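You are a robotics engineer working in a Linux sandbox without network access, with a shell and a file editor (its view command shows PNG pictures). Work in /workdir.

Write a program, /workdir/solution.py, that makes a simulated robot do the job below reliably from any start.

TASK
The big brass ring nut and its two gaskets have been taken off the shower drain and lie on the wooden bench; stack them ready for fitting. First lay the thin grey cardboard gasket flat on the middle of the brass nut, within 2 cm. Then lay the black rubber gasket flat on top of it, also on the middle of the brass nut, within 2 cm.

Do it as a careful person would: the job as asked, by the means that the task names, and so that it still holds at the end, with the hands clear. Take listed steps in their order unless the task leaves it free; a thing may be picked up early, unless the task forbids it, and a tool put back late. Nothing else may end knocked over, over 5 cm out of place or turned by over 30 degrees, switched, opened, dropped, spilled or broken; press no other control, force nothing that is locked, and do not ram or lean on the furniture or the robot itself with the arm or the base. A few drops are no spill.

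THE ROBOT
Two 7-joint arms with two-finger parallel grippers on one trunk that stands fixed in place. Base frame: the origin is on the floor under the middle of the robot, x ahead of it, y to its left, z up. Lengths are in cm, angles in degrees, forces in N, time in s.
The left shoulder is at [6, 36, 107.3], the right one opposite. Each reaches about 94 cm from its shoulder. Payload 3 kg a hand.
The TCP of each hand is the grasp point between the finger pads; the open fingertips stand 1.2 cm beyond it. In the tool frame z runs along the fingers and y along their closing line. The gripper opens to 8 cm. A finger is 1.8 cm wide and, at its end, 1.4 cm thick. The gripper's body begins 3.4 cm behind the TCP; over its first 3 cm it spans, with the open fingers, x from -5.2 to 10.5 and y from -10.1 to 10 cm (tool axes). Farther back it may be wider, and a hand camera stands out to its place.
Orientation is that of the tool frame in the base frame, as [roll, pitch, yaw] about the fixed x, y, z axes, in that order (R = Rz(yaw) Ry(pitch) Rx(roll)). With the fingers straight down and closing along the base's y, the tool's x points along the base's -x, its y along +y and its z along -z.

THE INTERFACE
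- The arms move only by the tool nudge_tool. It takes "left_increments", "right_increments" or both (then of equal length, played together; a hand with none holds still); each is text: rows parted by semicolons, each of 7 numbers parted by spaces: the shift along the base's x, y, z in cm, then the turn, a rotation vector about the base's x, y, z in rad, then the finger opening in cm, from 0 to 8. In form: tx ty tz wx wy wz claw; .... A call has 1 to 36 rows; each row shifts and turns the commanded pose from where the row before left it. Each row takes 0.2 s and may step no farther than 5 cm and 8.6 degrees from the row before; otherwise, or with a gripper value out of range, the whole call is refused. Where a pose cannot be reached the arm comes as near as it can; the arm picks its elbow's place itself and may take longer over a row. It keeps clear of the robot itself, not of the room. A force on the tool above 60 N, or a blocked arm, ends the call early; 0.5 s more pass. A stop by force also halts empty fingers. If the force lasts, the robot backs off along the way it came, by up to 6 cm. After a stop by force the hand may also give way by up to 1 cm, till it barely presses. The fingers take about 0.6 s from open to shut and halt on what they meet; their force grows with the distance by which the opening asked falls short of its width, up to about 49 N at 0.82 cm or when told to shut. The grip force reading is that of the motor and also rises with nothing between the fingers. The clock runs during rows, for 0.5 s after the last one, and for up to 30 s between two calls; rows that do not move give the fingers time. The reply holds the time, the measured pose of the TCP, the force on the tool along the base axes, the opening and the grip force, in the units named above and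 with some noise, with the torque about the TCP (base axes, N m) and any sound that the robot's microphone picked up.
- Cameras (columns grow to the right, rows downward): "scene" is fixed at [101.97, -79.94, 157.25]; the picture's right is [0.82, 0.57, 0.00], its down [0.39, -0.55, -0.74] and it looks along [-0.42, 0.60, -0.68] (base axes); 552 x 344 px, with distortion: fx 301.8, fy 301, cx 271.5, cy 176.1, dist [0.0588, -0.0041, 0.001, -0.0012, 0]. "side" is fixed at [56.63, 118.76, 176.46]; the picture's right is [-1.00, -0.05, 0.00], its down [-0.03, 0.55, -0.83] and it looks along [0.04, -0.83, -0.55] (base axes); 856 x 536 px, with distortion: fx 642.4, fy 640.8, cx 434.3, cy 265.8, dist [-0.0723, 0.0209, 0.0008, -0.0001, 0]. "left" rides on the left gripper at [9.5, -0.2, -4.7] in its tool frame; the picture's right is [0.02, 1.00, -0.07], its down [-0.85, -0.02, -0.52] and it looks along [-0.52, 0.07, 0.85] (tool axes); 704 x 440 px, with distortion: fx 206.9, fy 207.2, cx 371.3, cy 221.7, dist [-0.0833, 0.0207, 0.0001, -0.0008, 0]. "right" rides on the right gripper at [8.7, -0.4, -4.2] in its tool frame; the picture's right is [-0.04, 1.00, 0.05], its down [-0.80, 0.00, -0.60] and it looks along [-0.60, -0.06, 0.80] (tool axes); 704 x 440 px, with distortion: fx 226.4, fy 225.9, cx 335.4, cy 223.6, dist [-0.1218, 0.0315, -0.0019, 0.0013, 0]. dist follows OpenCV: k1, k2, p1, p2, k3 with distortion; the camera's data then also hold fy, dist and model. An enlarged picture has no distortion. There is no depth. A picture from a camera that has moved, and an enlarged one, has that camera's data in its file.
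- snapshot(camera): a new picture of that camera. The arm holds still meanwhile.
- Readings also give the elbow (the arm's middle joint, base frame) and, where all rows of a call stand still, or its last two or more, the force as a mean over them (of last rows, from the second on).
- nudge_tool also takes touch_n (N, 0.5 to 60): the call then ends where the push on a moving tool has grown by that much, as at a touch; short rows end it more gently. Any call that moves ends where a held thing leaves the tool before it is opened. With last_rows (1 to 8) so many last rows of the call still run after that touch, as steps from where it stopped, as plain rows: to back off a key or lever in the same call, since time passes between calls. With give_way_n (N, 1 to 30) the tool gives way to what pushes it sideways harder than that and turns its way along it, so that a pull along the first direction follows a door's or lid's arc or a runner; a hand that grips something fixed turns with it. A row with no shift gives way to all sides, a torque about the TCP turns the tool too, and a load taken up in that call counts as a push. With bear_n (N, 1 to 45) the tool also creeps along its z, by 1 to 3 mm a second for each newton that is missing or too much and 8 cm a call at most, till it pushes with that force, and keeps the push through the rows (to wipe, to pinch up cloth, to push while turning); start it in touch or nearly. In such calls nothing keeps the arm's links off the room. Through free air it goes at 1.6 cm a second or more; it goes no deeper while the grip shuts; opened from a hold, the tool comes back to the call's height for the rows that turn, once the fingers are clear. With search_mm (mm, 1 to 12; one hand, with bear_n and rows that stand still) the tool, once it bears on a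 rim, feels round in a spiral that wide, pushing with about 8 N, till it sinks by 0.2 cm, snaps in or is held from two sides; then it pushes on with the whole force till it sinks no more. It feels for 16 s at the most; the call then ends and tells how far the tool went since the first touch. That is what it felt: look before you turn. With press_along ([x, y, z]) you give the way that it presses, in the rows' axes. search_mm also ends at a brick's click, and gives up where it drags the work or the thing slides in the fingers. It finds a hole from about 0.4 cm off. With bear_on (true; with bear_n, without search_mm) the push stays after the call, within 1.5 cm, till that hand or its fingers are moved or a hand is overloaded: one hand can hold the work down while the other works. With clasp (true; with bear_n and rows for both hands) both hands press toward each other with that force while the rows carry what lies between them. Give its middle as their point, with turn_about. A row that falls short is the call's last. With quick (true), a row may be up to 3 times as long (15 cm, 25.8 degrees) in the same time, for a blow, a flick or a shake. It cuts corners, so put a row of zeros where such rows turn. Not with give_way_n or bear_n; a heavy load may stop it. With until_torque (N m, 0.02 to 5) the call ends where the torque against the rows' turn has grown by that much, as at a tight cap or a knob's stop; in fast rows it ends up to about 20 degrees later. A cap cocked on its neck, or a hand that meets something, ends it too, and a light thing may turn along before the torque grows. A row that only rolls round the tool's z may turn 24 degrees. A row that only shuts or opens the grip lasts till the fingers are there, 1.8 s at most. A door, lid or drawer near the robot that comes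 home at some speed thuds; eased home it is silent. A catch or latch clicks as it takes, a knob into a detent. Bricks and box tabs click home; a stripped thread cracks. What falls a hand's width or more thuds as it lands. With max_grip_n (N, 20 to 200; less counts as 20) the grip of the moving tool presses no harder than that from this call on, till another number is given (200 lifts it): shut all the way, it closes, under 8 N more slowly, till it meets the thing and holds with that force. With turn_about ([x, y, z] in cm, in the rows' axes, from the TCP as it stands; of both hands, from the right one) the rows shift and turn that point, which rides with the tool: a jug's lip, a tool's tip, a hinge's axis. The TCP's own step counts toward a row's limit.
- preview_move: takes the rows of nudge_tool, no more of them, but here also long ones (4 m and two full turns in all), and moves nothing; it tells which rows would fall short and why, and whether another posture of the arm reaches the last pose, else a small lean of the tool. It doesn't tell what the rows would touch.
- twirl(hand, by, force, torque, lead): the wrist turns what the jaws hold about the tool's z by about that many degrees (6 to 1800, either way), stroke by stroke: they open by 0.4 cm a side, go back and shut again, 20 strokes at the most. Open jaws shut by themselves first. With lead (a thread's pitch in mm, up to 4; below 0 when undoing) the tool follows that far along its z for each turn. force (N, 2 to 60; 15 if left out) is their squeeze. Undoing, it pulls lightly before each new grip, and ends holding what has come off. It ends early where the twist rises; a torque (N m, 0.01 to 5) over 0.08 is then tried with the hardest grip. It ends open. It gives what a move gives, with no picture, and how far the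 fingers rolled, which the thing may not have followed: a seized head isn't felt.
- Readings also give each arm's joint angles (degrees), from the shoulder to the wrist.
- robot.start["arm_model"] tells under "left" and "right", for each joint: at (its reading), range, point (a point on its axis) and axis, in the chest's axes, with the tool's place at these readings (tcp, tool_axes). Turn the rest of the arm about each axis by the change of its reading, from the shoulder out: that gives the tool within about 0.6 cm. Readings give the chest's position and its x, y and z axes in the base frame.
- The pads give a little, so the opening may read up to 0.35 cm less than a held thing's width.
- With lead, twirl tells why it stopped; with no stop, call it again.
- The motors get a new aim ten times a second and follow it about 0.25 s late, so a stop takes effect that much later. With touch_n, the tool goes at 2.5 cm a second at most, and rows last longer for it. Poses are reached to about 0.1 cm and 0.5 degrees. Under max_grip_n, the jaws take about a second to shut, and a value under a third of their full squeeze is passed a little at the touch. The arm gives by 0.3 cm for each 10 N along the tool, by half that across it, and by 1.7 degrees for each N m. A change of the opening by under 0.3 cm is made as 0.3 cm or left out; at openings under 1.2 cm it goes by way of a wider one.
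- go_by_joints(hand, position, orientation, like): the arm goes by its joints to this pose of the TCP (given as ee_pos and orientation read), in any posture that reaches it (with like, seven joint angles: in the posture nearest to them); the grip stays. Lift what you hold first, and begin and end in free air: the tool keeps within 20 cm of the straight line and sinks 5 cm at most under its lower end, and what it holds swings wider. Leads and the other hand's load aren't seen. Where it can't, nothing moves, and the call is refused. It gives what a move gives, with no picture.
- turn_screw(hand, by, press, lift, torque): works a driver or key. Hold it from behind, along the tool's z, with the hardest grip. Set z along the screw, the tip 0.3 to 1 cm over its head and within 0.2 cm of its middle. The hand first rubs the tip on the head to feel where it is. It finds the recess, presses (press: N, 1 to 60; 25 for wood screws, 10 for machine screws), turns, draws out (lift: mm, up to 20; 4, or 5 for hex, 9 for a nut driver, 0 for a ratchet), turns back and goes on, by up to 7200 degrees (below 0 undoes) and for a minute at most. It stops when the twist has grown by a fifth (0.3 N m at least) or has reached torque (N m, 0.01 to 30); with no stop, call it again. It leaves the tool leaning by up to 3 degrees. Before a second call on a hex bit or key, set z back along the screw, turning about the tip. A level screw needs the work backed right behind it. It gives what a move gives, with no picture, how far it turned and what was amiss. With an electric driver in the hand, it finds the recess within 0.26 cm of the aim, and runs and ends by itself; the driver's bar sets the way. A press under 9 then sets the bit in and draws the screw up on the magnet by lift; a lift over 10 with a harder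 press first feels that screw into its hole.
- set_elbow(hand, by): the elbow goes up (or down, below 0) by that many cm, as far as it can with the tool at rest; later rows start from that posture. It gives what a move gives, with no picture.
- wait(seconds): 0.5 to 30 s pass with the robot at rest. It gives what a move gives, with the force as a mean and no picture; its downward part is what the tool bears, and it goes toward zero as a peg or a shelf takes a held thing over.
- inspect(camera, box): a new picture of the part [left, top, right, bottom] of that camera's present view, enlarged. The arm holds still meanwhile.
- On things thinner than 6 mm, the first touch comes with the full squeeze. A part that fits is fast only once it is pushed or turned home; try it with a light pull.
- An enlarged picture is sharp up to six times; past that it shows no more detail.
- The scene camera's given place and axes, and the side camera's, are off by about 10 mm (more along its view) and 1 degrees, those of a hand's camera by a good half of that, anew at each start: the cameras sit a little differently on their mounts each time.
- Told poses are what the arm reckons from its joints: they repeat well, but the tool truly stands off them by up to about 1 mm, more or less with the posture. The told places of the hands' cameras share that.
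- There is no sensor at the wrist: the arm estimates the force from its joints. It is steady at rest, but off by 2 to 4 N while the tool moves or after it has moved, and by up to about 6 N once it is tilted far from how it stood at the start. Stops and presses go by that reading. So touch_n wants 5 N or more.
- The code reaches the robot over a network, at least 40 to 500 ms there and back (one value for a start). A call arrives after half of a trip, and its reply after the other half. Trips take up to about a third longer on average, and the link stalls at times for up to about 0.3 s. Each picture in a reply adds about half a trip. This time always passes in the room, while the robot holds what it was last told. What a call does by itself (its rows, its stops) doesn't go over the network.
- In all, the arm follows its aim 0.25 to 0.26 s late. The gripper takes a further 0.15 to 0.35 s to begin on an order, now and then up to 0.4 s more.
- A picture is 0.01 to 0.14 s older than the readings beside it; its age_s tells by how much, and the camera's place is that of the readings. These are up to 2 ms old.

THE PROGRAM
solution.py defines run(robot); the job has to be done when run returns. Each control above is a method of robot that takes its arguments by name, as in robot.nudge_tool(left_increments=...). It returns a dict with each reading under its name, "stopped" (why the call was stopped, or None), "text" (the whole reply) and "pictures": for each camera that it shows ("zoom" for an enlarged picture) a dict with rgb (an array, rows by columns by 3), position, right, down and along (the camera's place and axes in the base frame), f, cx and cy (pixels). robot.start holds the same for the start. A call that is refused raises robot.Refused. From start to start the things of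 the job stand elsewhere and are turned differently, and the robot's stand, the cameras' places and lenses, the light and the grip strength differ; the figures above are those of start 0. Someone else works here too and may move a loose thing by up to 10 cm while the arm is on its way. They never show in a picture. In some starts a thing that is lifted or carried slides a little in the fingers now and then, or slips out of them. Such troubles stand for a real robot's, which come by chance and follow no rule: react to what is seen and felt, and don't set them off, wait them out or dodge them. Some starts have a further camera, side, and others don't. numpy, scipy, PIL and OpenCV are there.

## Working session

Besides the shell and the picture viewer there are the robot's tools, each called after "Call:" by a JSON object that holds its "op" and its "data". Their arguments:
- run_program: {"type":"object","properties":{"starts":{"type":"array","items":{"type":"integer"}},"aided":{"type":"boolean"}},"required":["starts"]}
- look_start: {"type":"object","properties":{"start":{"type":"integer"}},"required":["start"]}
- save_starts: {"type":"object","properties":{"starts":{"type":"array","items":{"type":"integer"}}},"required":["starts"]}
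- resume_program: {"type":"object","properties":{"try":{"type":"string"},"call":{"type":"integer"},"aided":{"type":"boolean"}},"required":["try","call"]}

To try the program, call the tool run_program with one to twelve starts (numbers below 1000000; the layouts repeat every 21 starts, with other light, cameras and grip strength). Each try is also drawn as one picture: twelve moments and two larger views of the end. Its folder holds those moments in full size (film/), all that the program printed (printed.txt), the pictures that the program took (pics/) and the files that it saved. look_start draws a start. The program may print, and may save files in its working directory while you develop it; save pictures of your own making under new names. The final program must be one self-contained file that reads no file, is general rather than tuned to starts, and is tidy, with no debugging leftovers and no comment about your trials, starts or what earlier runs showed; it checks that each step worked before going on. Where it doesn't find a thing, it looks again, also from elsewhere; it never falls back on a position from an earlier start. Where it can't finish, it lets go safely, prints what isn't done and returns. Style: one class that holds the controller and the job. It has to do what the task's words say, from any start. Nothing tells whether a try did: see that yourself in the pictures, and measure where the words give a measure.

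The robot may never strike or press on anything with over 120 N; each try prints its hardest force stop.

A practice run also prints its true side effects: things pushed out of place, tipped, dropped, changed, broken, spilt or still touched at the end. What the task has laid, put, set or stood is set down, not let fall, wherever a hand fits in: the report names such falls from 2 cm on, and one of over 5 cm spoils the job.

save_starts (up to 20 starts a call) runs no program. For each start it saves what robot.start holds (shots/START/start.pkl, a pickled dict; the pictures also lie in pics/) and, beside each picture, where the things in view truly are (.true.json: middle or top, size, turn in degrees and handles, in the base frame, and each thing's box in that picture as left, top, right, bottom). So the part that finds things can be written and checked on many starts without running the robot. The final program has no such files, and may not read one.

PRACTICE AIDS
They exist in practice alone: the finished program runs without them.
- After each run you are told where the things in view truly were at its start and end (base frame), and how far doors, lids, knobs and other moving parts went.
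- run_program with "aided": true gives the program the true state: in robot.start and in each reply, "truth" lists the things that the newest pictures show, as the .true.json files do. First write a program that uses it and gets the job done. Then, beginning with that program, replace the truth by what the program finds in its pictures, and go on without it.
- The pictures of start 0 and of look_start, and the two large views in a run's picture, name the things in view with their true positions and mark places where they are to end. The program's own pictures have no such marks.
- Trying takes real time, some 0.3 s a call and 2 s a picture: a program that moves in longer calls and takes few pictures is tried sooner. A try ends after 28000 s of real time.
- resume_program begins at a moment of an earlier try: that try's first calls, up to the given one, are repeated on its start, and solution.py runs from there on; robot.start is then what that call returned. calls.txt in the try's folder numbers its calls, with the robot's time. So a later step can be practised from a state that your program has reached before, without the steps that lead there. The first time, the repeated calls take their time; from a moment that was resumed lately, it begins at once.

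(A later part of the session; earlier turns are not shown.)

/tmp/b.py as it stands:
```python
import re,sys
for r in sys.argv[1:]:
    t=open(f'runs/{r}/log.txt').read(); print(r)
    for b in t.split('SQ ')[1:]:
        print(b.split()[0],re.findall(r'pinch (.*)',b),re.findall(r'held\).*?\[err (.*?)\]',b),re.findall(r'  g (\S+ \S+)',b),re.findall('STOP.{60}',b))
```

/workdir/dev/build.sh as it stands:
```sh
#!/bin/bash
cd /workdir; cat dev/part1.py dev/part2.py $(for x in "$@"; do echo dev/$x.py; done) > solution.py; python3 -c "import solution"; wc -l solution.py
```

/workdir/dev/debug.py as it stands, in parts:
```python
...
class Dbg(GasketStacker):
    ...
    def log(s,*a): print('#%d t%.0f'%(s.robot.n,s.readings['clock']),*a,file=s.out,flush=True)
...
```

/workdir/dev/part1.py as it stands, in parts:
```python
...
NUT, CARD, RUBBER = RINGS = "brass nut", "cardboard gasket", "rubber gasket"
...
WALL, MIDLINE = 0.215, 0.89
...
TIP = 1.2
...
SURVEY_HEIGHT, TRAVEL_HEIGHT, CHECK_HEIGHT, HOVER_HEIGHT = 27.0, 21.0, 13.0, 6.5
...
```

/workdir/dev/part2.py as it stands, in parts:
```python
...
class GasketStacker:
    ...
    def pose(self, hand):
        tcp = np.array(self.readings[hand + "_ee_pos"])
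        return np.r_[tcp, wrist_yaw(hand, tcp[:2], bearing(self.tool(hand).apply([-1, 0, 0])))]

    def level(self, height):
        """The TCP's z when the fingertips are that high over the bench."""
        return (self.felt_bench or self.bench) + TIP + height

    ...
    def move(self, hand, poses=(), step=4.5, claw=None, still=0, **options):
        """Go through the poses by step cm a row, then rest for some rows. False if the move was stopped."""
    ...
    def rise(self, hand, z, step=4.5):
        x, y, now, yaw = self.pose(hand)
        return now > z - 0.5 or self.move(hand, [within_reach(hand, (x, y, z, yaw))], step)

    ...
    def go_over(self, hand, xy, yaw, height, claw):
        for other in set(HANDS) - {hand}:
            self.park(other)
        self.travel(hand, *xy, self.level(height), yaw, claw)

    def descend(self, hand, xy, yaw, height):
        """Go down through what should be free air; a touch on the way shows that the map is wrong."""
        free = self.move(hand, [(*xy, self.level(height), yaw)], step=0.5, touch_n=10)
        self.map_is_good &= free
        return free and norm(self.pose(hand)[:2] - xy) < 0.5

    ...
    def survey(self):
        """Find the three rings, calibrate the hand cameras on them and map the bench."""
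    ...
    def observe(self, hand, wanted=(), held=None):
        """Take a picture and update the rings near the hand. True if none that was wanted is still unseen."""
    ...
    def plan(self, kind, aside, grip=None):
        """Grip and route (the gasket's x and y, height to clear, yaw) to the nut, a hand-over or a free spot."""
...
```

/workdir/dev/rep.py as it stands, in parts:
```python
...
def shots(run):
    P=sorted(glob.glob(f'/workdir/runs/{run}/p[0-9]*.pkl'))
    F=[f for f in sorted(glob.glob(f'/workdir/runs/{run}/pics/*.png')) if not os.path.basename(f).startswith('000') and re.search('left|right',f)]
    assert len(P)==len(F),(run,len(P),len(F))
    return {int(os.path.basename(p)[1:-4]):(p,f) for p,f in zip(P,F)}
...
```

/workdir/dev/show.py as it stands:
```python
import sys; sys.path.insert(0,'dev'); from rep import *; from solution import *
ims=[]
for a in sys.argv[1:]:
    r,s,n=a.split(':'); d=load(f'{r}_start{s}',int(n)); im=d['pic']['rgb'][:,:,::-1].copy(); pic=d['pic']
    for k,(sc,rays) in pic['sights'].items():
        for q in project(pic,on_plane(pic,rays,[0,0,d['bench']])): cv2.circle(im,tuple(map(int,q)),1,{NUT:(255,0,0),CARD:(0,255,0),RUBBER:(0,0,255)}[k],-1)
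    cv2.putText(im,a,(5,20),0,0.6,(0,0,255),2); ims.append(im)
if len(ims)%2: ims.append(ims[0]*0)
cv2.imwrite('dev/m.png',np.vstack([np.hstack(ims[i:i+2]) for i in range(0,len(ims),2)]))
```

Call:
{"op": "run_program", "data": {"starts": [118,119,120,121,122,123,125,127,130,111], "aided": true}}

```text
start 118: the program ran to its end; ended at 200 s after 94 calls; force stops 0; side effects: rubber gasket was dropped, not set down; flat rubber gasket was let fall 5 cm into its place; picture: runs/018_start118/film.png
truly, at the start (base frame, cm): cardboard gasket middle [73.5, 42.7, 72.7], turned 21.0 degrees; brass lock nut middle [68.1, 2.4, 73.2], turned 85.0 degrees; flat rubber gasket middle [74.5, -33.4, 72.8], turned 159.0 degrees; long pvc pipe middle [64.1, 28.0, 79.7], turned -86.0 degrees; lid middle [76.9, -14.9, 82.1], turned 92.0 degrees; washing soda tub middle [76.9, -14.9, 77.4], turned 92.0 degrees
truly, at the end (base frame, cm): cardboard gasket middle [68.1, 3.1, 73.9], turned -19.0 degrees; brass lock nut middle [68.1, 2.4, 73.2], turned 85.0 degrees; flat rubber gasket middle [67.7, 2.7, 74.1], turned 158.0 degrees
The cardboard gasket lies flat, 0.9 cm from the middle of the nut.
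The rubber gasket lies flat, 0.5 cm from the middle of the nut.

start 119: the program ran to its end; ended at 145 s after 67 calls; force stops 0; side effects: none; picture: runs/018_start119/film.png
truly, at the start (base frame, cm): cardboard gasket middle [74.1, 22.2, 82.0], turned 56.0 degrees; brass lock nut middle [66.3, 5.8, 82.6], turned 121.0 degrees; flat rubber gasket middle [75.0, -11.3, 82.1], turned -118.0 degrees; measuring jug middle [67.9, -36.7, 89.3], turned -52.0 degrees; short pvc pipe middle [80.9, 3.1, 87.2], turned -34.0 degrees
truly, at the end (base frame, cm): cardboard gasket middle [66.6, 5.6, 83.4], turned 56.0 degrees; brass lock nut middle [66.3, 5.8, 82.6], turned 121.0 degrees; flat rubber gasket middle [66.3, 5.5, 83.6], turned -118.0 degrees; measuring jug middle [67.9, -36.7, 89.3], turned -52.0 degrees
The cardboard gasket lies flat, 0.6 cm from the middle of the nut.
The rubber gasket lies flat, 0.5 cm from the middle of the nut.

start 120: the program ran to its end; ended at 287 s after 141 calls; force stops 0; side effects: none; picture: runs/018_start120/film.png
truly, at the start (base frame, cm): cardboard gasket middle [77.4, 10.5, 72.3], turned 85.0 degrees; brass lock nut middle [64.9, -24.9, 72.8], turned -17.0 degrees; flat rubber gasket middle [79.4, -30.3, 72.3], turned 149.0 degrees; lid middle [75.2, -9.5, 81.7], turned -22.0 degrees; washing soda tub middle [75.2, -9.5, 77.0], turned -22.0 degrees
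truly, at the end (base frame, cm): cardboard gasket middle [64.4, -26.2, 73.4], turned 93.0 degrees; brass lock nut middle [64.1, -27.3, 72.8], turned -11.0 degrees; flat rubber gasket middle [63.2, -26.5, 73.6], turned -162.0 degrees
The cardboard gasket lies flat, 1.1 cm from the middle of the nut.
The rubber gasket lies flat, 1.1 cm from the middle of the nut.

start 121: the program ran to its end; ended at 139 s after 67 calls; force stops 0; side effects: none; picture: runs/018_start121/film.png
truly, at the start (base frame, cm): cardboard gasket middle [73.3, 15.6, 81.6], turned 32.0 degrees; brass lock nut middle [61.3, -13.4, 82.2], turned -48.0 degrees; flat rubber gasket middle [63.5, -62.5, 81.7], turned 147.0 degrees; medium pvc pipe middle [66.9, -40.6, 87.8], turned -99.0 degrees
truly, at the end (base frame, cm): cardboard gasket middle [61.1, -13.6, 83.0], turned 32.0 degrees; brass lock nut middle [61.3, -13.4, 82.2], turned -48.0 degrees; flat rubber gasket middle [61.4, -13.1, 83.2], turned 146.0 degrees; medium pvc pipe middle [66.9, -40.6, 87.8], turned -99.0 degrees
The cardboard gasket lies flat, 0.2 cm from the middle of the nut.
The rubber gasket lies flat, 0.3 cm from the middle of the nut.

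start 122: the program ran to its end; ended at 135 s after 66 calls; force stops 0; side effects: none; picture: runs/018_start122/film.png
truly, at the start (base frame, cm): cardboard gasket middle [52.9, 46.1, 80.9], turned -70.0 degrees; brass lock nut middle [59.9, 15.5, 81.5], turned -131.0 degrees; flat rubber gasket middle [70.1, -0.2, 81.0], turned -54.0 degrees
truly, at the end (base frame, cm): cardboard gasket middle [60.2, 15.4, 82.3], turned -76.0 degrees; brass lock nut middle [59.9, 15.5, 81.5], turned -131.0 degrees; flat rubber gasket middle [59.9, 15.8, 82.5], turned -54.0 degrees
The cardboard gasket lies flat, 0.4 cm from the middle of the nut.
The rubber gasket lies flat, 0.2 cm from the middle of the nut.

start 123: the program ran to its end; ended at 136 s after 66 calls; force stops 0; side effects: none; picture: runs/018_start123/film.png
truly, at the start (base frame, cm): cardboard gasket middle [62.1, 21.3, 80.5], turned -148.0 degrees; brass lock nut middle [75.9, -7.6, 81.1], turned 51.0 degrees; flat rubber gasket middle [72.2, -36.5, 80.6], turned 147.0 degrees; short pvc pipe middle [62.5, 4.9, 85.6], turned 54.0 degrees; medium pvc pipe middle [68.9, -53.1, 86.6], turned -125.0 degrees; measuring jug middle [60.7, 47.4, 88.2], turned 160.0 degrees
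truly, at the end (base frame, cm): cardboard gasket middle [76.3, -7.3, 81.8], turned -133.0 degrees; brass lock nut middle [75.9, -7.6, 81.1], turned 51.0 degrees; flat rubber gasket middle [75.8, -7.6, 82.1], turned 178.0 degrees; measuring jug middle [60.7, 47.4, 88.2], turned 160.0 degrees; medium pvc pipe middle [68.9, -53.1, 86.6], turned -125.0 degrees
The cardboard gasket lies flat, 0.6 cm from the middle of the nut.
The rubber gasket lies flat, 0.1 cm from the middle of the nut.

start 125: the program ran to its end; ended at 2065 s after 876 calls; force stops 0; side effects: none; picture: runs/018_start125/film.png
truly, at the start (base frame, cm): cardboard gasket middle [61.7, 24.3, 82.8], turned -176.0 degrees; brass lock nut middle [78.8, -17.7, 83.4], turned -13.0 degrees; flat rubber gasket middle [63.4, -40.3, 82.9], turned -82.0 degrees; long pvc pipe middle [70.0, 9.5, 90.6], turned -81.0 degrees; lid middle [78.4, 35.8, 93.9], turned -102.0 degrees; long pvc pipe middle [80.7, 0.9, 90.6], turned 139.0 degrees; washing soda tub middle [78.4, 35.8, 88.4], turned -102.0 degrees
truly, at the end (base frame, cm): cardboard gasket middle [68.1, -79.7, 83.2], turned -157.0 degrees; brass lock nut middle [80.7, -15.5, 83.4], turned -9.0 degrees; flat rubber gasket middle [64.5, -86.9, 83.1], turned -92.0 degrees
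Not done: the cardboard gasket does not lie flat on the middle of the nut.
Not done: the rubber gasket does not lie flat on the middle of the nut.

start 127: the program ran to its end; ended at 197 s after 94 calls; force stops 0; side effects: none; picture: runs/018_start127/film.png
truly, at the start (base frame, cm): cardboard gasket middle [77.6, 47.1, 73.7], turned -119.0 degrees; brass lock nut middle [74.5, 25.3, 74.2], turned 135.0 degrees; flat rubber gasket middle [66.3, -12.2, 73.8], turned -113.0 degrees; long pvc pipe middle [63.9, 10.1, 80.8], turned 47.0 degrees; lid middle [63.5, 66.4, 83.7], turned -104.0 degrees; washing soda tub middle [63.5, 66.4, 78.7], turned -104.0 degrees
truly, at the end (base frame, cm): cardboard gasket middle [74.7, 25.2, 74.9], turned -91.0 degrees; brass lock nut middle [74.5, 25.3, 74.2], turned 135.0 degrees; flat rubber gasket middle [74.5, 25.2, 75.1], turned -7.0 degrees; lid middle [63.5, 66.4, 83.7], turned -104.0 degrees; washing soda tub middle [63.5, 66.4, 78.7], turned -104.0 degrees
The cardboard gasket lies flat, 0.3 cm from the middle of the nut.
The rubber gasket lies flat, 0.0 cm from the middle of the nut.

start 130: the program ran to its end; ended at 169 s after 68 calls; force stops 0; side effects: none; picture: runs/018_start130/film.png
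truly, at the start (base frame, cm): cardboard gasket middle [37.0, 29.9, 84.9], turned -73.0 degrees; brass lock nut middle [38.2, 4.2, 85.5], turned 5.0 degrees; flat rubber gasket middle [60.2, -28.5, 85.0], turned 1.0 degrees; long pvc pipe middle [55.8, 20.3, 92.9], turned 23.0 degrees; measuring jug middle [52.3, -56.8, 93.0], turned 165.0 degrees; lid middle [47.1, 55.7, 96.2], turned -30.0 degrees; brass shower drain middle [88.8, 13.2, 97.8], turned -115.0 degrees; steel drain strainer middle [89.6, 12.4, 100.3], turned -115.0 degrees; washing soda tub middle [47.1, 55.7, 90.6], turned -30.0 degrees
truly, at the end (base frame, cm): cardboard gasket middle [38.2, 4.2, 86.3], turned -74.0 degrees; brass lock nut middle [38.2, 4.2, 85.5], turned 5.0 degrees; flat rubber gasket middle [38.1, 4.2, 86.5], turned -11.0 degrees; lid middle [47.1, 55.7, 96.2], turned -30.0 degrees; washing soda tub middle [47.1, 55.7, 90.6], turned -30.0 degrees; measuring jug middle [52.3, -56.8, 93.0], turned 165.0 degrees
The cardboard gasket lies flat, 0.4 cm from the middle of the nut.
The rubber gasket lies flat, 0.1 cm from the middle of the nut.

start 111: the program ran to its end; ended at 141 s after 68 calls; force stops 0; side effects: none; picture: runs/018_start111/film.png
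truly, at the start (base frame, cm): cardboard gasket middle [60.4, 20.2, 76.2], turned 157.0 degrees; brass lock nut middle [71.7, -13.4, 76.8], turned -105.0 degrees; flat rubber gasket middle [64.8, -39.5, 76.3], turned -44.0 degrees; long pvc pipe middle [78.1, -28.3, 83.5], turned -40.0 degrees; medium pvc pipe middle [76.4, 4.3, 82.0], turned -107.0 degrees
truly, at the end (base frame, cm): cardboard gasket middle [71.8, -13.4, 77.5], turned 157.0 degrees; brass lock nut middle [71.7, -13.4, 76.8], turned -105.0 degrees; flat rubber gasket middle [71.6, -13.1, 77.7], turned -43.0 degrees
The cardboard gasket lies flat, 0.2 cm from the middle of the nut.
The rubber gasket lies flat, 0.2 cm from the middle of the nut.
```

```bash
cd /workdir; python3 dev/sum.py 018
```

```text
018_start111 
  #32 cardright-1 e6.9 
  #48 rubbright1 e7.0 sag3.2
018_start118 
  #32 cardleft1 e18.5 #41 LOST@2.1 
  #44 cardleft1 e18.5 
  #58 cardleft-1 e9.5 
  #73 rubbright-1 e3.4 #88@8:card-err0.49 sag5.2 #89 LOST@7.6
018_start119 
  #32 cardleft-1 e11.5 
  #46 rubbright1 e11.1 sag4.8
018_start120 
  #32 cardleft1 e8.0 
  #45 cardright-1 e3.5 
  #61 rubbright-1 e7.9 sag3.2 #75 LOST@1.8 
  #78 t159 NUDGE card 1.5 
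  #90 t182 NUDGE card 1.6 
  #102 t207 NUDGE card 1.8 
  #114 t230 NUDGE card 2.0 
  #127 t254 NUDGE rubb 1.2
018_start121 
  #32 cardleft-1 e8.5 #46@13:bras-err0.51 
  #46 rubbright-1 e6.4 sag7.8
018_start122 
  #32 cardleft-1 e4.2 #43 LOST@2.9 
  #46 rubbright-1 e8.7 sag4.5
018_start123 
  #32 cardright-1 e2.6 
  #47 rubbright-1 e16.3 sag4.0
018_start125 
  #32 cardright-1 e2.7 #40 LOST@0.2 #41 t104   pinch MISS z 84.10 w 0.76 g 1.4 
  #44 cardright-1 e2.7 #52 LOST@0.2 #53 t134   pinch MISS z 84.10 w 0.76 g 1.3 
  #56 cardright-1 e2.7 
  #71 rubbright-1 e8.8 #81 LOST@6.5 
  #84 rubbright-1 e10.3 #97 LOST@8.3 
  #100 rubbright-1 e14.6 #114 LOST@8.4 
  #117 rubbright-1 e20.6 #125 LOST@0.4 #126 t296   pinch MISS z 84.33 w 0.76 g 2.4 
  #129 rubbright-1 e20.7 #142@6:card-err6.14 
  #142 rubbasideright-1 e14.8 sag4.3 #150@13:card-MISSING #153@27:card-MISSING #155@27:card-MISSING #157@27:card-MISSING #159@27:card-MISSING 
  #162 rubbasideright-1 e7.6 #171 LOST@5.1 
  #174 rubbasideright-1 e9.1 #187 LOST@8.0 
  #190 rubbasideright-1 e6.1 sag4.0 
  #204 rubbasideright-1 e7.6 sag4.0 
  #218 rubbasideright-1 e7.6 sag4.0 
  #232 rubbasideright-1 e7.6 sag4.0 
  #246 rubbasideright-1 e9.1 sag4.0 
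  #260 rubbasideright-1 e7.6 sag4.0 
  #274 rubbasideright-1 e9.1 sag4.0 
  #288 rubbasideright-1 e7.6 #292@7:card-err0.48 sag4.0 
  #302 rubbasideright-1 e7.6 sag4.0 
  #317 cardright-1 e16.6 #321@6:card-MISSING #324@13:card-MISSING 
  #327 rubbasideright-1 e7.6 sag4.0 
  #341 rubbasideright-1 e9.1 sag4.0 
  #355 rubbasideright-1 e7.6 #364 LOST@4.5 
  #367 rubbasideright-1 e9.1 #376 LOST@4.0 
  #379 rubbasideright-1 e9.1 sag4.0 
  #393 rubbasideright-1 e9.1 sag4.0 
  #407 rubbasideright-1 e9.1 sag4.0 
  #421 rubbasideright-1 e9.1 #431 LOST@5.0 
  #434 rubbasideright-1 e9.2 sag4.0 
  #448 rubbasideright-1 e9.2 #457 LOST@4.4 
  #460 rubbasideright-1 e9.2 sag4.0 
  #474 rubbasideright-1 e12.2 sag4.0 
  #488 rubbasideright-1 e10.7 sag4.5 
  #504 rubbasideright1 e10.7 sag5.2 
  #521 rubbasideright1 e10.5 sag5.2 
  #538 rubbasideright1 e11.9 sag3.7 
  #554 rubbasideright1 e13.5 #563 LOST@4.5 
  #566 rubbasideright1 e13.5 sag3.9 
  #582 rubbasideright1 e21.0 sag4.0 
  #596 rubbasideright1 e22.5 #606 LOST@5.0 
  #609 rubbasideright1 e15.0 sag3.7 
  #625 rubbasideright1 e10.6 sag4.2 
  #641 rubbasideright1 e10.6 #651 LOST@6.2 
  #654 rubbasideright1 e10.5 sag5.4 #671@13:card-MISSING #674@27:card-MISSING 
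  #676 rubbasideright-1 e12.1 sag3.2 
  #691 rubbasideright-1 e12.1 sag4.0 
  #705 rubbasideright-1 e16.6 #715 LOST@5.1 
  #718 rubbasideright-1 e16.6 sag4.0 
  #732 rubbasideright-1 e16.6 sag4.0 
  #746 rubbasideright-1 e16.6 #755 LOST@4.5 
  #758 rubbasideright-1 e16.6 #768 LOST@5.0 
  #771 cardright-1 e15.1 
  #778 rubbasideright-1 e16.6 sag4.0 
  #792 cardright-1 e16.6 
  #799 rubbasideright-1 e16.6 #808 LOST@4.4 
  #811 rubbasideright-1 e16.6 #820 SHORT[71.1, -67.9, 88.2, 14.9][71.1, -68.0, 88.9, 14.9] sag4.0 
  #825 cardright-1 e16.6 
  #832 rubbasideright-1 e16.6 sag4.0 
  #846 rubbasideright-1 e16.6 sag4.0 
  #860 rubbasideright-1 e12.1 sag4.0
018_start127 
  #32 cardleft-1 e18.1 
  #48 rubbleft-1 e9.2 #56 t119   pinch MISS z 74.83 w 1.45 g 1.9 
  #59 rubbleft-1 e9.2 sag4.0 
  #73 rubbleft1 e18.4 sag5.2
018_start130 
  #32 cardright-1 e7.1 #48@13:bras-err0.49 
  #48 rubbright1 e6.4 sag6.3
```

```bash
cd /workdir; grep -E "^#(71|84|100|117|12[0-9]|13[0-9]|14[0-9]|150|162|174) " runs/018_start125/log.txt | cut -c1-235; python3 dev/show.py 018:125:117 018:125:129 018:125:142 018:125:150 018:125:204 018:125:218
```

```text
#71 t174   see@13 bras [78.7, -17.5] s0.00 sc0.35 [err 0.24 h0.7 tilt0] | card [78.6, -17.3] s0.03 sc0.61 [err 0.29 h1.4 tilt0] | rubb [63.4, -40.1] s0.00 sc0.97 [err 0.23 h0.2 tilt0]
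#71 t174 PLAN rubb  ('right', -1) 16 [62.9, -39.4, 0.0, -30.0] -> [78.7, -17.5, 1.5, -30.0] top 2 edge 8.8 cpu 0.1
#84 t205   see@13 bras [78.7, -17.5] s0.00 sc0.64 [err 0.24 h0.6 tilt0] | card [78.6, -17.4] s0.01 sc0.75 [err 0.23 h1.4 tilt0] | rubb [65.0, -30.1] s0.00 sc0.95 [err 0.26 h0.1 tilt0]
#84 t205 PLAN rubb  ('right', -1) 10 [64.8, -30.5, 0.0, -30.0] -> [78.7, -17.5, 1.5, -30.0] top 2 edge 10.3 cpu 0.1
#100 t237   see@13 bras [78.6, -17.5] s0.00 sc0.39 [err 0.28 h0.6 tilt0] | card [78.6, -17.3] s0.03 sc0.59 [err 0.29 h1.4 tilt0] | rubb [69.7, -26.5] s0.01 sc0.90 [err 0.26 h0.1 tilt0]
#100 t237 PLAN rubb  ('right', -1) 7 [69.3, -26.2, 1.5, -30.0] -> [78.6, -17.5, 1.5, -30.0] top 2 edge 14.6 cpu 0.1
#117 t272   see@13 bras [78.5, -17.5] s0.00 sc0.00 [err 0.37 h0.6 tilt0] | card [77.9, -17.5] s0.04 sc0.47 [err 0.30 h1.3 tilt0] | rubb [74.6, -21.0] s0.19 sc0.72 [err 0.27 h1.3 tilt9]
#117 t272 PLAN rubb  ('right', -1) 3 [75.4, -20.4, 1.5, -30.0] -> [78.5, -17.5, 1.5, -30.0] top 2 edge 20.6 cpu 0.1
#121 t283   see@6 bras [78.7, -17.5] s0.00 sc0.36 [err 0.24 h0.6 tilt0] | rubb [74.6, -20.9] s0.20 sc0.54 [err 0.28 h1.3 tilt9]
#125 t293   STOP stopped in row 4 (right hand): the held thing left the tool; the commanded pose is now the [72.3, -25.2, 0.4, -30.0] w 0.87 g 0.0 {'max_grip_n': 20, 'bear_n': 8}
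#126 t296   pinch MISS z 84.33 w 0.76 g 2.4
#128 t301   SHORT right [72.3, -25.3, 96.5, -29.9] [72.4, -25.2, 97.0, -29.9] [-18.0, 31.3, 32.3, 95.7, -19.0, 58.6, 50.5]
#129 t301   see@13 bras [78.6, -17.4] s0.00 sc0.33 [err 0.38 h0.6 tilt0] | card [78.0, -18.0] s0.05 sc0.44 [err 0.30 h1.5 tilt3] | rubb [74.7, -21.1] s0.20 sc0.68 [err 0.22 h1.2 tilt9]
#129 t301 PLAN rubb  ('right', -1) 3 [75.5, -20.3, 1.5, -30.0] -> [78.6, -17.4, 1.5, -30.0] top 2 edge 20.7 cpu 0.1
#133 t311   see@6 bras [78.7, -17.5] s0.00 sc0.38 [err 0.27 h0.6 tilt0] | rubb [74.7, -21.1] s0.19 sc0.54 [err 0.24 h1.2 tilt9]
#137 t322   pinch ok z 83.97 w 1.23 g 9.2
#138 t324   SHORT right [72.2, -25.5, 89.9, -30.1] [72.3, -25.5, 90.5, -30.1] [-16.4, 36.1, 29.5, 98.3, -22.0, 51.2, 52.3]
#142 t328   see@6 bras [80.4, -15.6] s0.00 sc0.45 [err 0.27 h0.6 tilt0] | card [86.5, -15.7] s0.05 sc0.00 [err 6.14 h4.1 tilt41] | rubb(held) [78.6, -17.4] s0.19 sc0.32 [err 0.42 h4.9 tilt24]
#142 t328 PLAN rubb aside ('right', -1) 7 [78.8, -17.1, 1.5, -30.0] -> [69.5, -25.8, 1.5, -30.0] top 2 edge 14.8 cpu 0.1
#146 t334   set_down sag 4.3
#150 t342   see@13 bras [80.6, -15.2] s0.00 sc0.96 [err 0.31 h0.6 tilt0] | card MISSING [86.5, -15.7] s0.05 sc0.52 [err 15.80 h0.2 tilt2] | rubb [69.5, -25.7] s0.02 sc0.78 [err 0.26 h0.2 tilt1]
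#162 t382   see@27 bras [80.7, -15.4] s0.00 sc0.96 [err 0.10 h0.6 tilt0] | card [73.5, -24.8] s0.03 sc0.56 [err 0.07 h0.2 tilt2] | rubb [69.5, -26.0] s0.02 sc0.76 [err 0.04 h0.2 tilt1]
#162 t382 PLAN rubb aside ('right', -1) 7 [69.8, -25.5, 1.5, -75.0] -> [62.0, -34.3, 0.0, -75.0] top 2 edge 7.6 cpu 0.1
#174 t418   see@13 bras [80.6, -15.3] s0.00 sc0.94 [err 0.21 h0.7 tilt0] | card [73.3, -24.5] s0.04 sc0.53 [err 0.23 h0.2 tilt2] | rubb [69.2, -25.7] s0.01 sc0.78 [err 0.16 h0.2 tilt1]
#174 t418 PLAN rubb aside ('right', -1) 8 [69.7, -25.5, 1.5, -75.0] -> [63.4, -35.7, 0.0, -75.0] top 2 edge 9.1 cpu 0.1
```

View /workdir/dev/m.png

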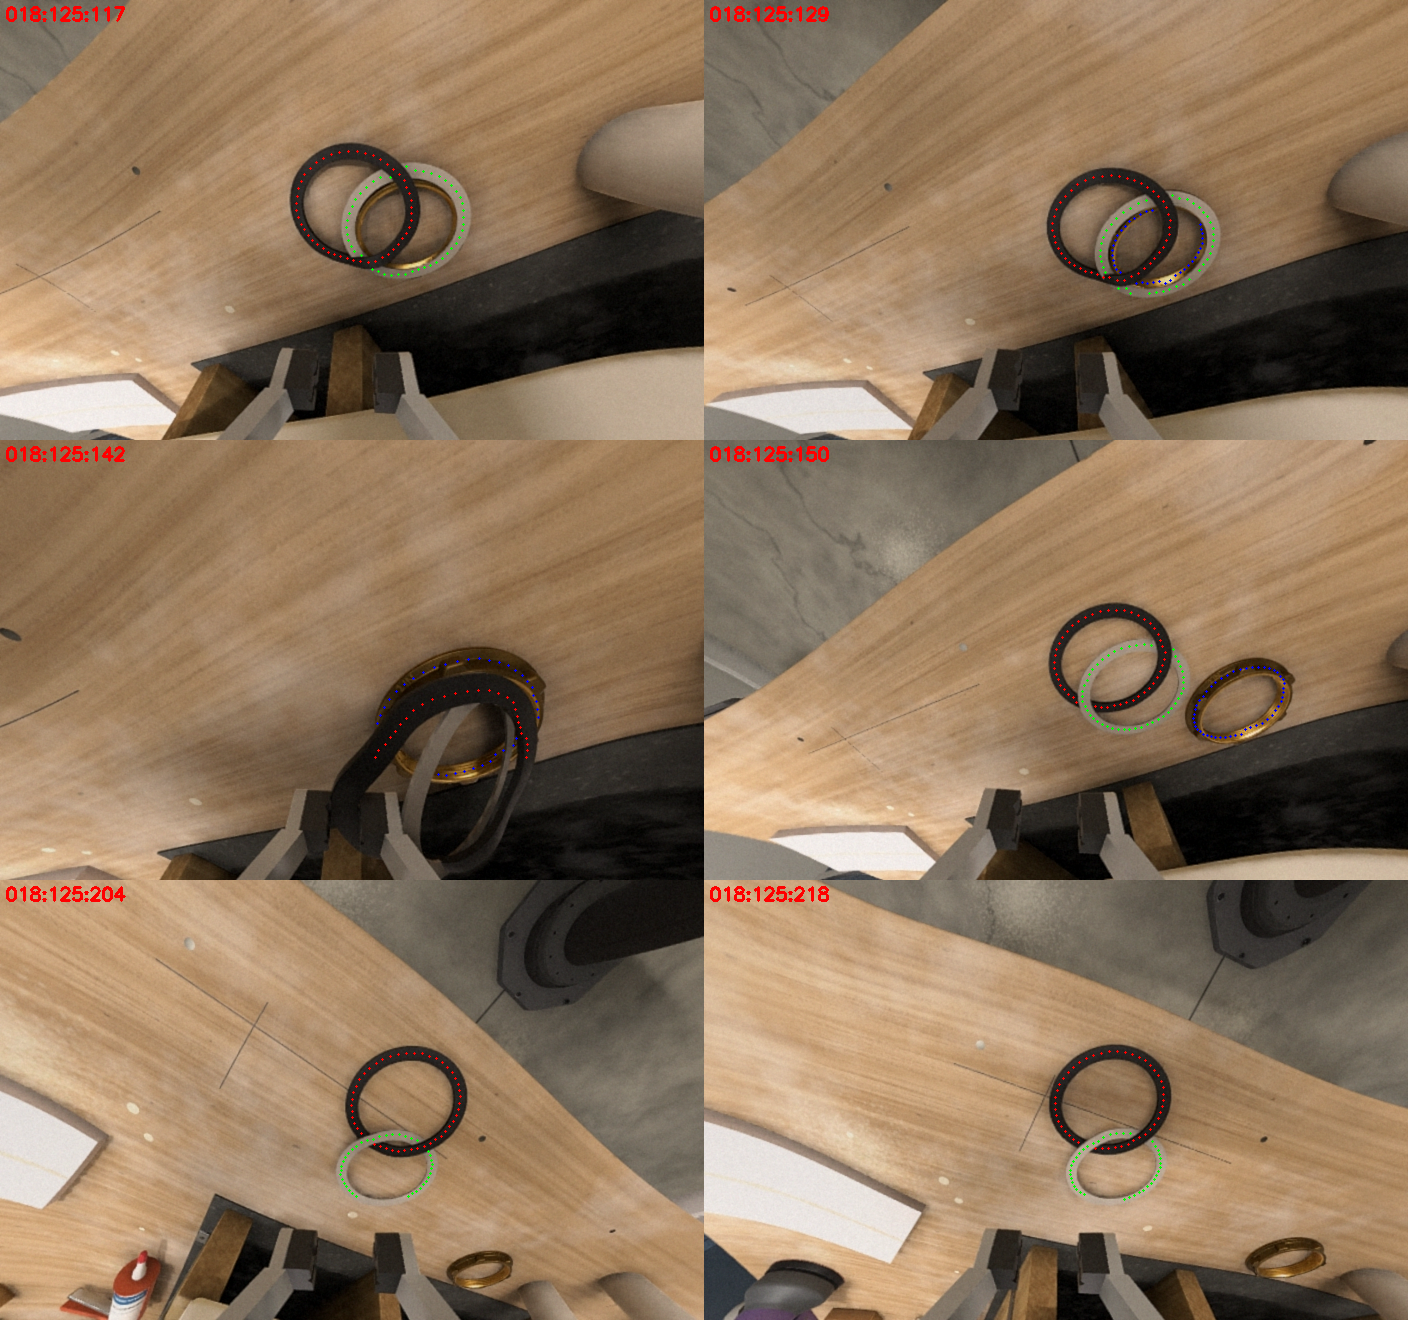

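```bash
cd /workdir; cp dev/part1.py dev/part1_v1.py; cp dev/part2.py dev/part2_v1.py; cat > dev/exp3.py <<'E'

def run(robot):
    s=Dbg(robot); s.survey()
    for kind,ds in ((RUBBER,(0.1,0.3,0.6,1.0,1.5,0.6)),(CARD,(0.0,0.2,0.4))):
      grip,route=s.plan(kind,False); h=grip[0]; w0=2*(1-WALL)*s.radius-3.0
      s.go_over(h,s.places[kind],0,TRAVEL_HEIGHT,w0-1.5)
      for i,d in enumerate(ds):
        yaw=5*i-10
        s.move(h,[(*s.places[kind],s.level(HOVER_HEIGHT),yaw)]); s.observe(h,[kind]); s.log('SQ',d); xy=s.places[kind]
        doubt=0.7 if s.felt_bench else 2.6
        s.descend(h,xy,yaw,doubt); s.move(h,[(*xy,s.level(-doubt),yaw)],0.15,touch_n=6); s.move(h,still=3,bear_n=6)
        s.move(h,claw=w0+d,still=5,bear_n=6); s.felt_bench=s.pose(h)[2]-TIP
        s.log('  pinch ask %.2f'%(w0+d),s.readings[h+'_width'],s.readings[h+'_grasp_force'])
        x,y=xy
        s.move(h,[(x,y,s.level(4),yaw)],1.2); s.observe(h,[],kind); s.log('  g',s.readings[h+'_grasp_force'],s.readings[h+'_width'])
        s.move(h,[(x,y+4,s.level(4),yaw),(x,y,s.level(4),yaw)]*2,3.2,still=5); s.observe(h,[],kind); s.log('  g',s.readings[h+'_grasp_force'],s.readings[h+'_width'])
        s.move(h,[(x,y,s.level(0.2),yaw)],1); s.move(h,claw=w0-1.5,still=3); s.rise(h,s.level(HOVER_HEIGHT))
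E
dev/build.sh debug exp3
```

```text
987 solution.py
```

Call:
{"op": "run_program", "data": {"starts": [12,19,0], "aided": true}}

```text
start 12: the program ran to its end; ended at 274 s after 152 calls; force stops 0; side effects: none; picture: runs/019_start12/film.png
truly, at the start (base frame, cm): cardboard gasket middle [67.7, 42.7, 75.7], turned -73.0 degrees; brass lock nut middle [67.2, 23.3, 76.3], turned -22.0 degrees; flat rubber gasket middle [68.9, 4.7, 75.8], turned 79.0 degrees; short pvc pipe middle [62.4, 60.3, 80.5], turned -135.0 degrees
truly, at the end (base frame, cm): cardboard gasket middle [67.9, 43.4, 75.7], turned -72.0 degrees; brass lock nut middle [67.2, 23.3, 76.3], turned -22.0 degrees; flat rubber gasket middle [68.9, 5.1, 75.8], turned 64.0 degrees; short pvc pipe middle [62.4, 60.3, 80.5], turned -135.0 degrees; flat screwdriver middle [90.2, 54.4, 77.2], turned -19.0 degrees; steel parts tray middle [83.4, 76.5, 76.7], turned -46.0 degrees

start 19: the program ran to its end; ended at 306 s after 154 calls; force stops 0; side effects: none; picture: runs/019_start19/film.png
truly, at the start (base frame, cm): cardboard gasket middle [69.8, 59.5, 82.6], turned -11.0 degrees; brass lock nut middle [69.0, 8.6, 83.2], turned -113.0 degrees; flat rubber gasket middle [75.9, -9.3, 82.7], turned -160.0 degrees
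truly, at the end (base frame, cm): cardboard gasket middle [69.4, 59.9, 82.6], turned -12.0 degrees; brass lock nut middle [69.0, 8.6, 83.2], turned -113.0 degrees; flat rubber gasket middle [76.0, -8.4, 82.7], turned -163.0 degrees; flat screwdriver middle [105.4, 64.9, 84.0], turned -2.0 degrees; steel parts tray middle [101.1, 83.8, 83.6], turned -88.0 degrees

start 0: the program ran to its end; ended at 295 s after 154 calls; force stops 0; side effects: none; picture: runs/019_start0/film.png
truly, at the start (base frame, cm): cardboard gasket middle [71.2, 27.1, 84.3], turned 121.0 degrees; brass lock nut middle [77.6, -16.3, 84.9], turned 126.0 degrees; flat rubber gasket middle [73.7, -51.6, 84.4], turned -110.0 degrees
truly, at the end (base frame, cm): cardboard gasket middle [71.1, 27.7, 84.3], turned 121.0 degrees; brass lock nut middle [77.6, -16.3, 84.9], turned 126.0 degrees; flat rubber gasket middle [73.8, -51.6, 84.4], turned -107.0 degrees; long pvc pipe middle [84.1, 9.5, 92.3], turned 83.0 degrees
```

```bash
cd /workdir; python3 /tmp/b.py 019_start12 019_start19 019_start0 | sed 's/(right hand): the held thing left the/LOST/g; s/(left hand): the held thing left the/LOST/g; s/STOP stopped in//g'
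```

```text
019_start12
0.1 ['ask 5.23 5.12 0.1'] ['0.29 h3.7 tilt0', '0.16 h4.1 tilt0'] ['0.0 5.13', '0.0 5.13'] []
0.3 ['ask 5.43 5.2 0.1'] ['0.12 h3.8 tilt0', '0.11 h4.0 tilt0'] ['0.0 5.2', '0.1 5.2'] []
0.6 ['ask 5.73 5.25 0.0'] ['0.12 h3.7 tilt0', '0.11 h4.0 tilt0'] ['0.1 5.25', '0.1 5.25'] []
1.0 ['ask 6.13 5.37 0.0'] ['0.15 h3.6 tilt0', '0.12 h4.0 tilt0'] ['0.0 5.36', '0.1 5.36'] []
1.5 ['ask 6.63 5.36 0.1'] ['0.16 h3.7 tilt0', '0.16 h4.0 tilt0'] ['0.0 5.36', '0.0 5.36'] []
0.6 ['ask 5.73 5.29 0.0'] ['0.09 h3.6 tilt1', '0.13 h4.1 tilt1'] ['0.0 5.29', '0.1 5.29'] []
0.0 ['ask 5.13 5.08 0.0'] ['0.01 h0.0 tilt0', '0.01 h0.0 tilt0'] ['0.0 5.08', '0.0 5.08'] []
0.2 ['ask 5.33 5.17 0.0'] ['0.17 h3.7 tilt0', '0.07 h4.1 tilt0'] ['0.1 5.17', '0.0 5.17'] []
0.4 ['ask 5.53 5.53 0.0'] ['0.25 h-0.1 tilt0', '0.25 h-0.1 tilt0'] ['0.0 5.56', '0.0 5.56'] []
019_start19
0.1 ['ask 6.05 5.95 0.0'] ['0.12 h3.7 tilt0', '0.03 h4.1 tilt1'] ['0.0 5.95', '0.0 5.95'] []
0.3 ['ask 6.25 6.0 0.2'] ['0.28 h3.7 tilt1', '0.17 h4.0 tilt1'] ['0.0 6.0', '0.1 6.0'] []
0.6 ['ask 6.55 6.06 0.0'] ['0.14 h3.6 tilt1', '0.09 h4.1 tilt1'] ['0.1 6.08', '0.1 6.08'] []
1.0 ['ask 6.95 6.16 0.1'] ['0.07 h3.7 tilt0', '0.08 h4.0 tilt0'] ['0.0 6.16', '0.0 6.16'] []
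1.5 ['ask 7.45 6.16 0.1'] ['0.18 h3.5 tilt1', '0.13 h4.0 tilt0'] ['0.2 6.17', '0.0 6.17'] []
0.6 ['ask 6.55 6.06 0.1'] ['0.15 h3.7 tilt0', '0.08 h4.0 tilt0'] ['0.1 6.1', '0.0 6.1'] []
0.0 ['ask 5.95 5.95 0.1'] ['0.06 h3.3 tilt32', '0.13 h3.6 tilt32'] ['0.1 5.97', '0.0 5.97'] []
0.2 ['ask 6.15 6.0 0.0'] ['0.10 h3.9 tilt0', '0.10 h4.1 tilt0'] ['0.0 6.02', '0.0 6.0'] []
0.4 ['ask 6.35 6.04 0.0'] ['0.11 h3.9 tilt0', '0.15 h4.1 tilt0'] ['0.1 6.06', '0.1 6.06'] []
019_start0
0.1 ['ask 6.15 6.09 0.1'] ['0.15 h3.7 tilt0', '0.10 h3.9 tilt0'] ['0.0 6.09', '0.0 6.09'] []
0.3 ['ask 6.35 6.12 0.1'] ['0.14 h3.5 tilt0', '0.13 h3.8 tilt0'] ['0.1 6.12', '0.1 6.12'] []
0.6 ['ask 6.65 6.19 0.1'] ['0.10 h3.5 tilt0', '0.13 h3.8 tilt1'] ['0.1 6.23', '0.1 6.19'] []
1.0 ['ask 7.05 6.26 0.1'] ['0.10 h3.5 tilt0', '0.04 h3.9 tilt1'] ['0.1 6.26', '0.0 6.26'] []
1.5 ['ask 7.55 6.47 0.1'] ['0.20 h3.6 tilt0', '0.25 h4.0 tilt1'] ['0.1 6.47', '0.0 6.47'] []
0.6 ['ask 6.65 6.23 0.2'] ['0.12 h3.6 tilt0', '0.08 h4.0 tilt0'] ['0.0 6.23', '0.0 6.23'] []
0.0 ['ask 6.05 6.05 0.1'] ['0.04 h3.6 tilt0', '0.07 h4.0 tilt0'] ['0.0 6.05', '0.0 6.05'] []
0.2 ['ask 6.25 6.12 0.0'] ['0.30 h3.7 tilt0', '0.20 h4.0 tilt0'] ['0.1 6.12', '0.0 6.12'] []
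0.4 ['ask 6.45 6.19 0.2'] ['0.14 h3.6 tilt0', '0.20 h4.0 tilt0'] ['0.1 6.19', '0.1 6.19'] []
```

```bash
cd /workdir; grep -E "see@13" runs/018_start120/log.txt | tail -6 | cut -c1-235; python3 dev/show.py 018:120:78 018:120:82 018:120:90 018:120:114 019:19:43 2>&1 | tail -1; python3 -c "
import sys; sys.path.insert(0,'dev'); from rep import *; print(list(shots('018_start120')),list(shots('019_start19'))[13:20])"
```

```text
#78 t159   see@13 bras [65.0, -24.8] s0.00 sc0.43 [err 0.14 h0.6 tilt0] | card [64.4, -23.4] s0.02 sc0.64 [err 0.14 h1.1 tilt4] | rubb [62.3, -23.0] s0.13 sc0.82 [err 0.06 h1.2 tilt7]
#90 t182   see@13 bras [65.8, -25.1] s0.00 sc0.51 [err 0.15 h0.6 tilt0] | card [66.0, -23.5] s0.02 sc0.58 [err 0.34 h1.1 tilt7] | rubb [63.4, -22.7] s0.18 sc0.68 [err 0.06 h1.2 tilt11]
#102 t207   see@13 bras [64.8, -25.5] s0.00 sc0.45 [err 0.07 h0.6 tilt0] | card [65.0, -23.7] s0.02 sc0.54 [err 0.38 h1.1 tilt7] | rubb [62.8, -23.2] s0.16 sc0.67 [err 0.05 h1.2 tilt10]
#114 t230   see@13 bras [63.9, -26.0] s0.00 sc0.48 [err 0.13 h0.6 tilt0] | card [63.7, -24.0] s0.02 sc0.44 [err 0.41 h1.0 tilt8] | rubb [62.7, -24.1] s0.15 sc0.68 [err 0.06 h1.3 tilt9]
#127 t254   see@13 bras [63.7, -27.0] s0.00 sc0.36 [err 0.13 h0.6 tilt0] | card [63.9, -25.8] s0.02 sc0.57 [err 0.03 h1.2 tilt1] | rubb [62.7, -26.3] s0.04 sc0.74 [err 0.05 h1.4 tilt2]
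#139 t281   see@13 bras [64.0, -27.2] s0.00 sc0.32 [err 0.13 h0.6 tilt0] | card [64.4, -26.2] s0.02 sc0.52 [err 0.05 h1.2 tilt1] | rubb [63.2, -26.4] s0.07 sc0.85 [err 0.07 h1.4 tilt2]
KeyError: 43
[3, 6, 9, 11, 13, 15, 17, 19, 22, 24, 26, 28, 30, 32, 35, 45, 50, 57, 61, 65, 72, 74, 78, 82, 90, 94, 102, 106, 114, 118, 127, 131, 139] [32, 36, 42, 44, 49, 55, 57]
```

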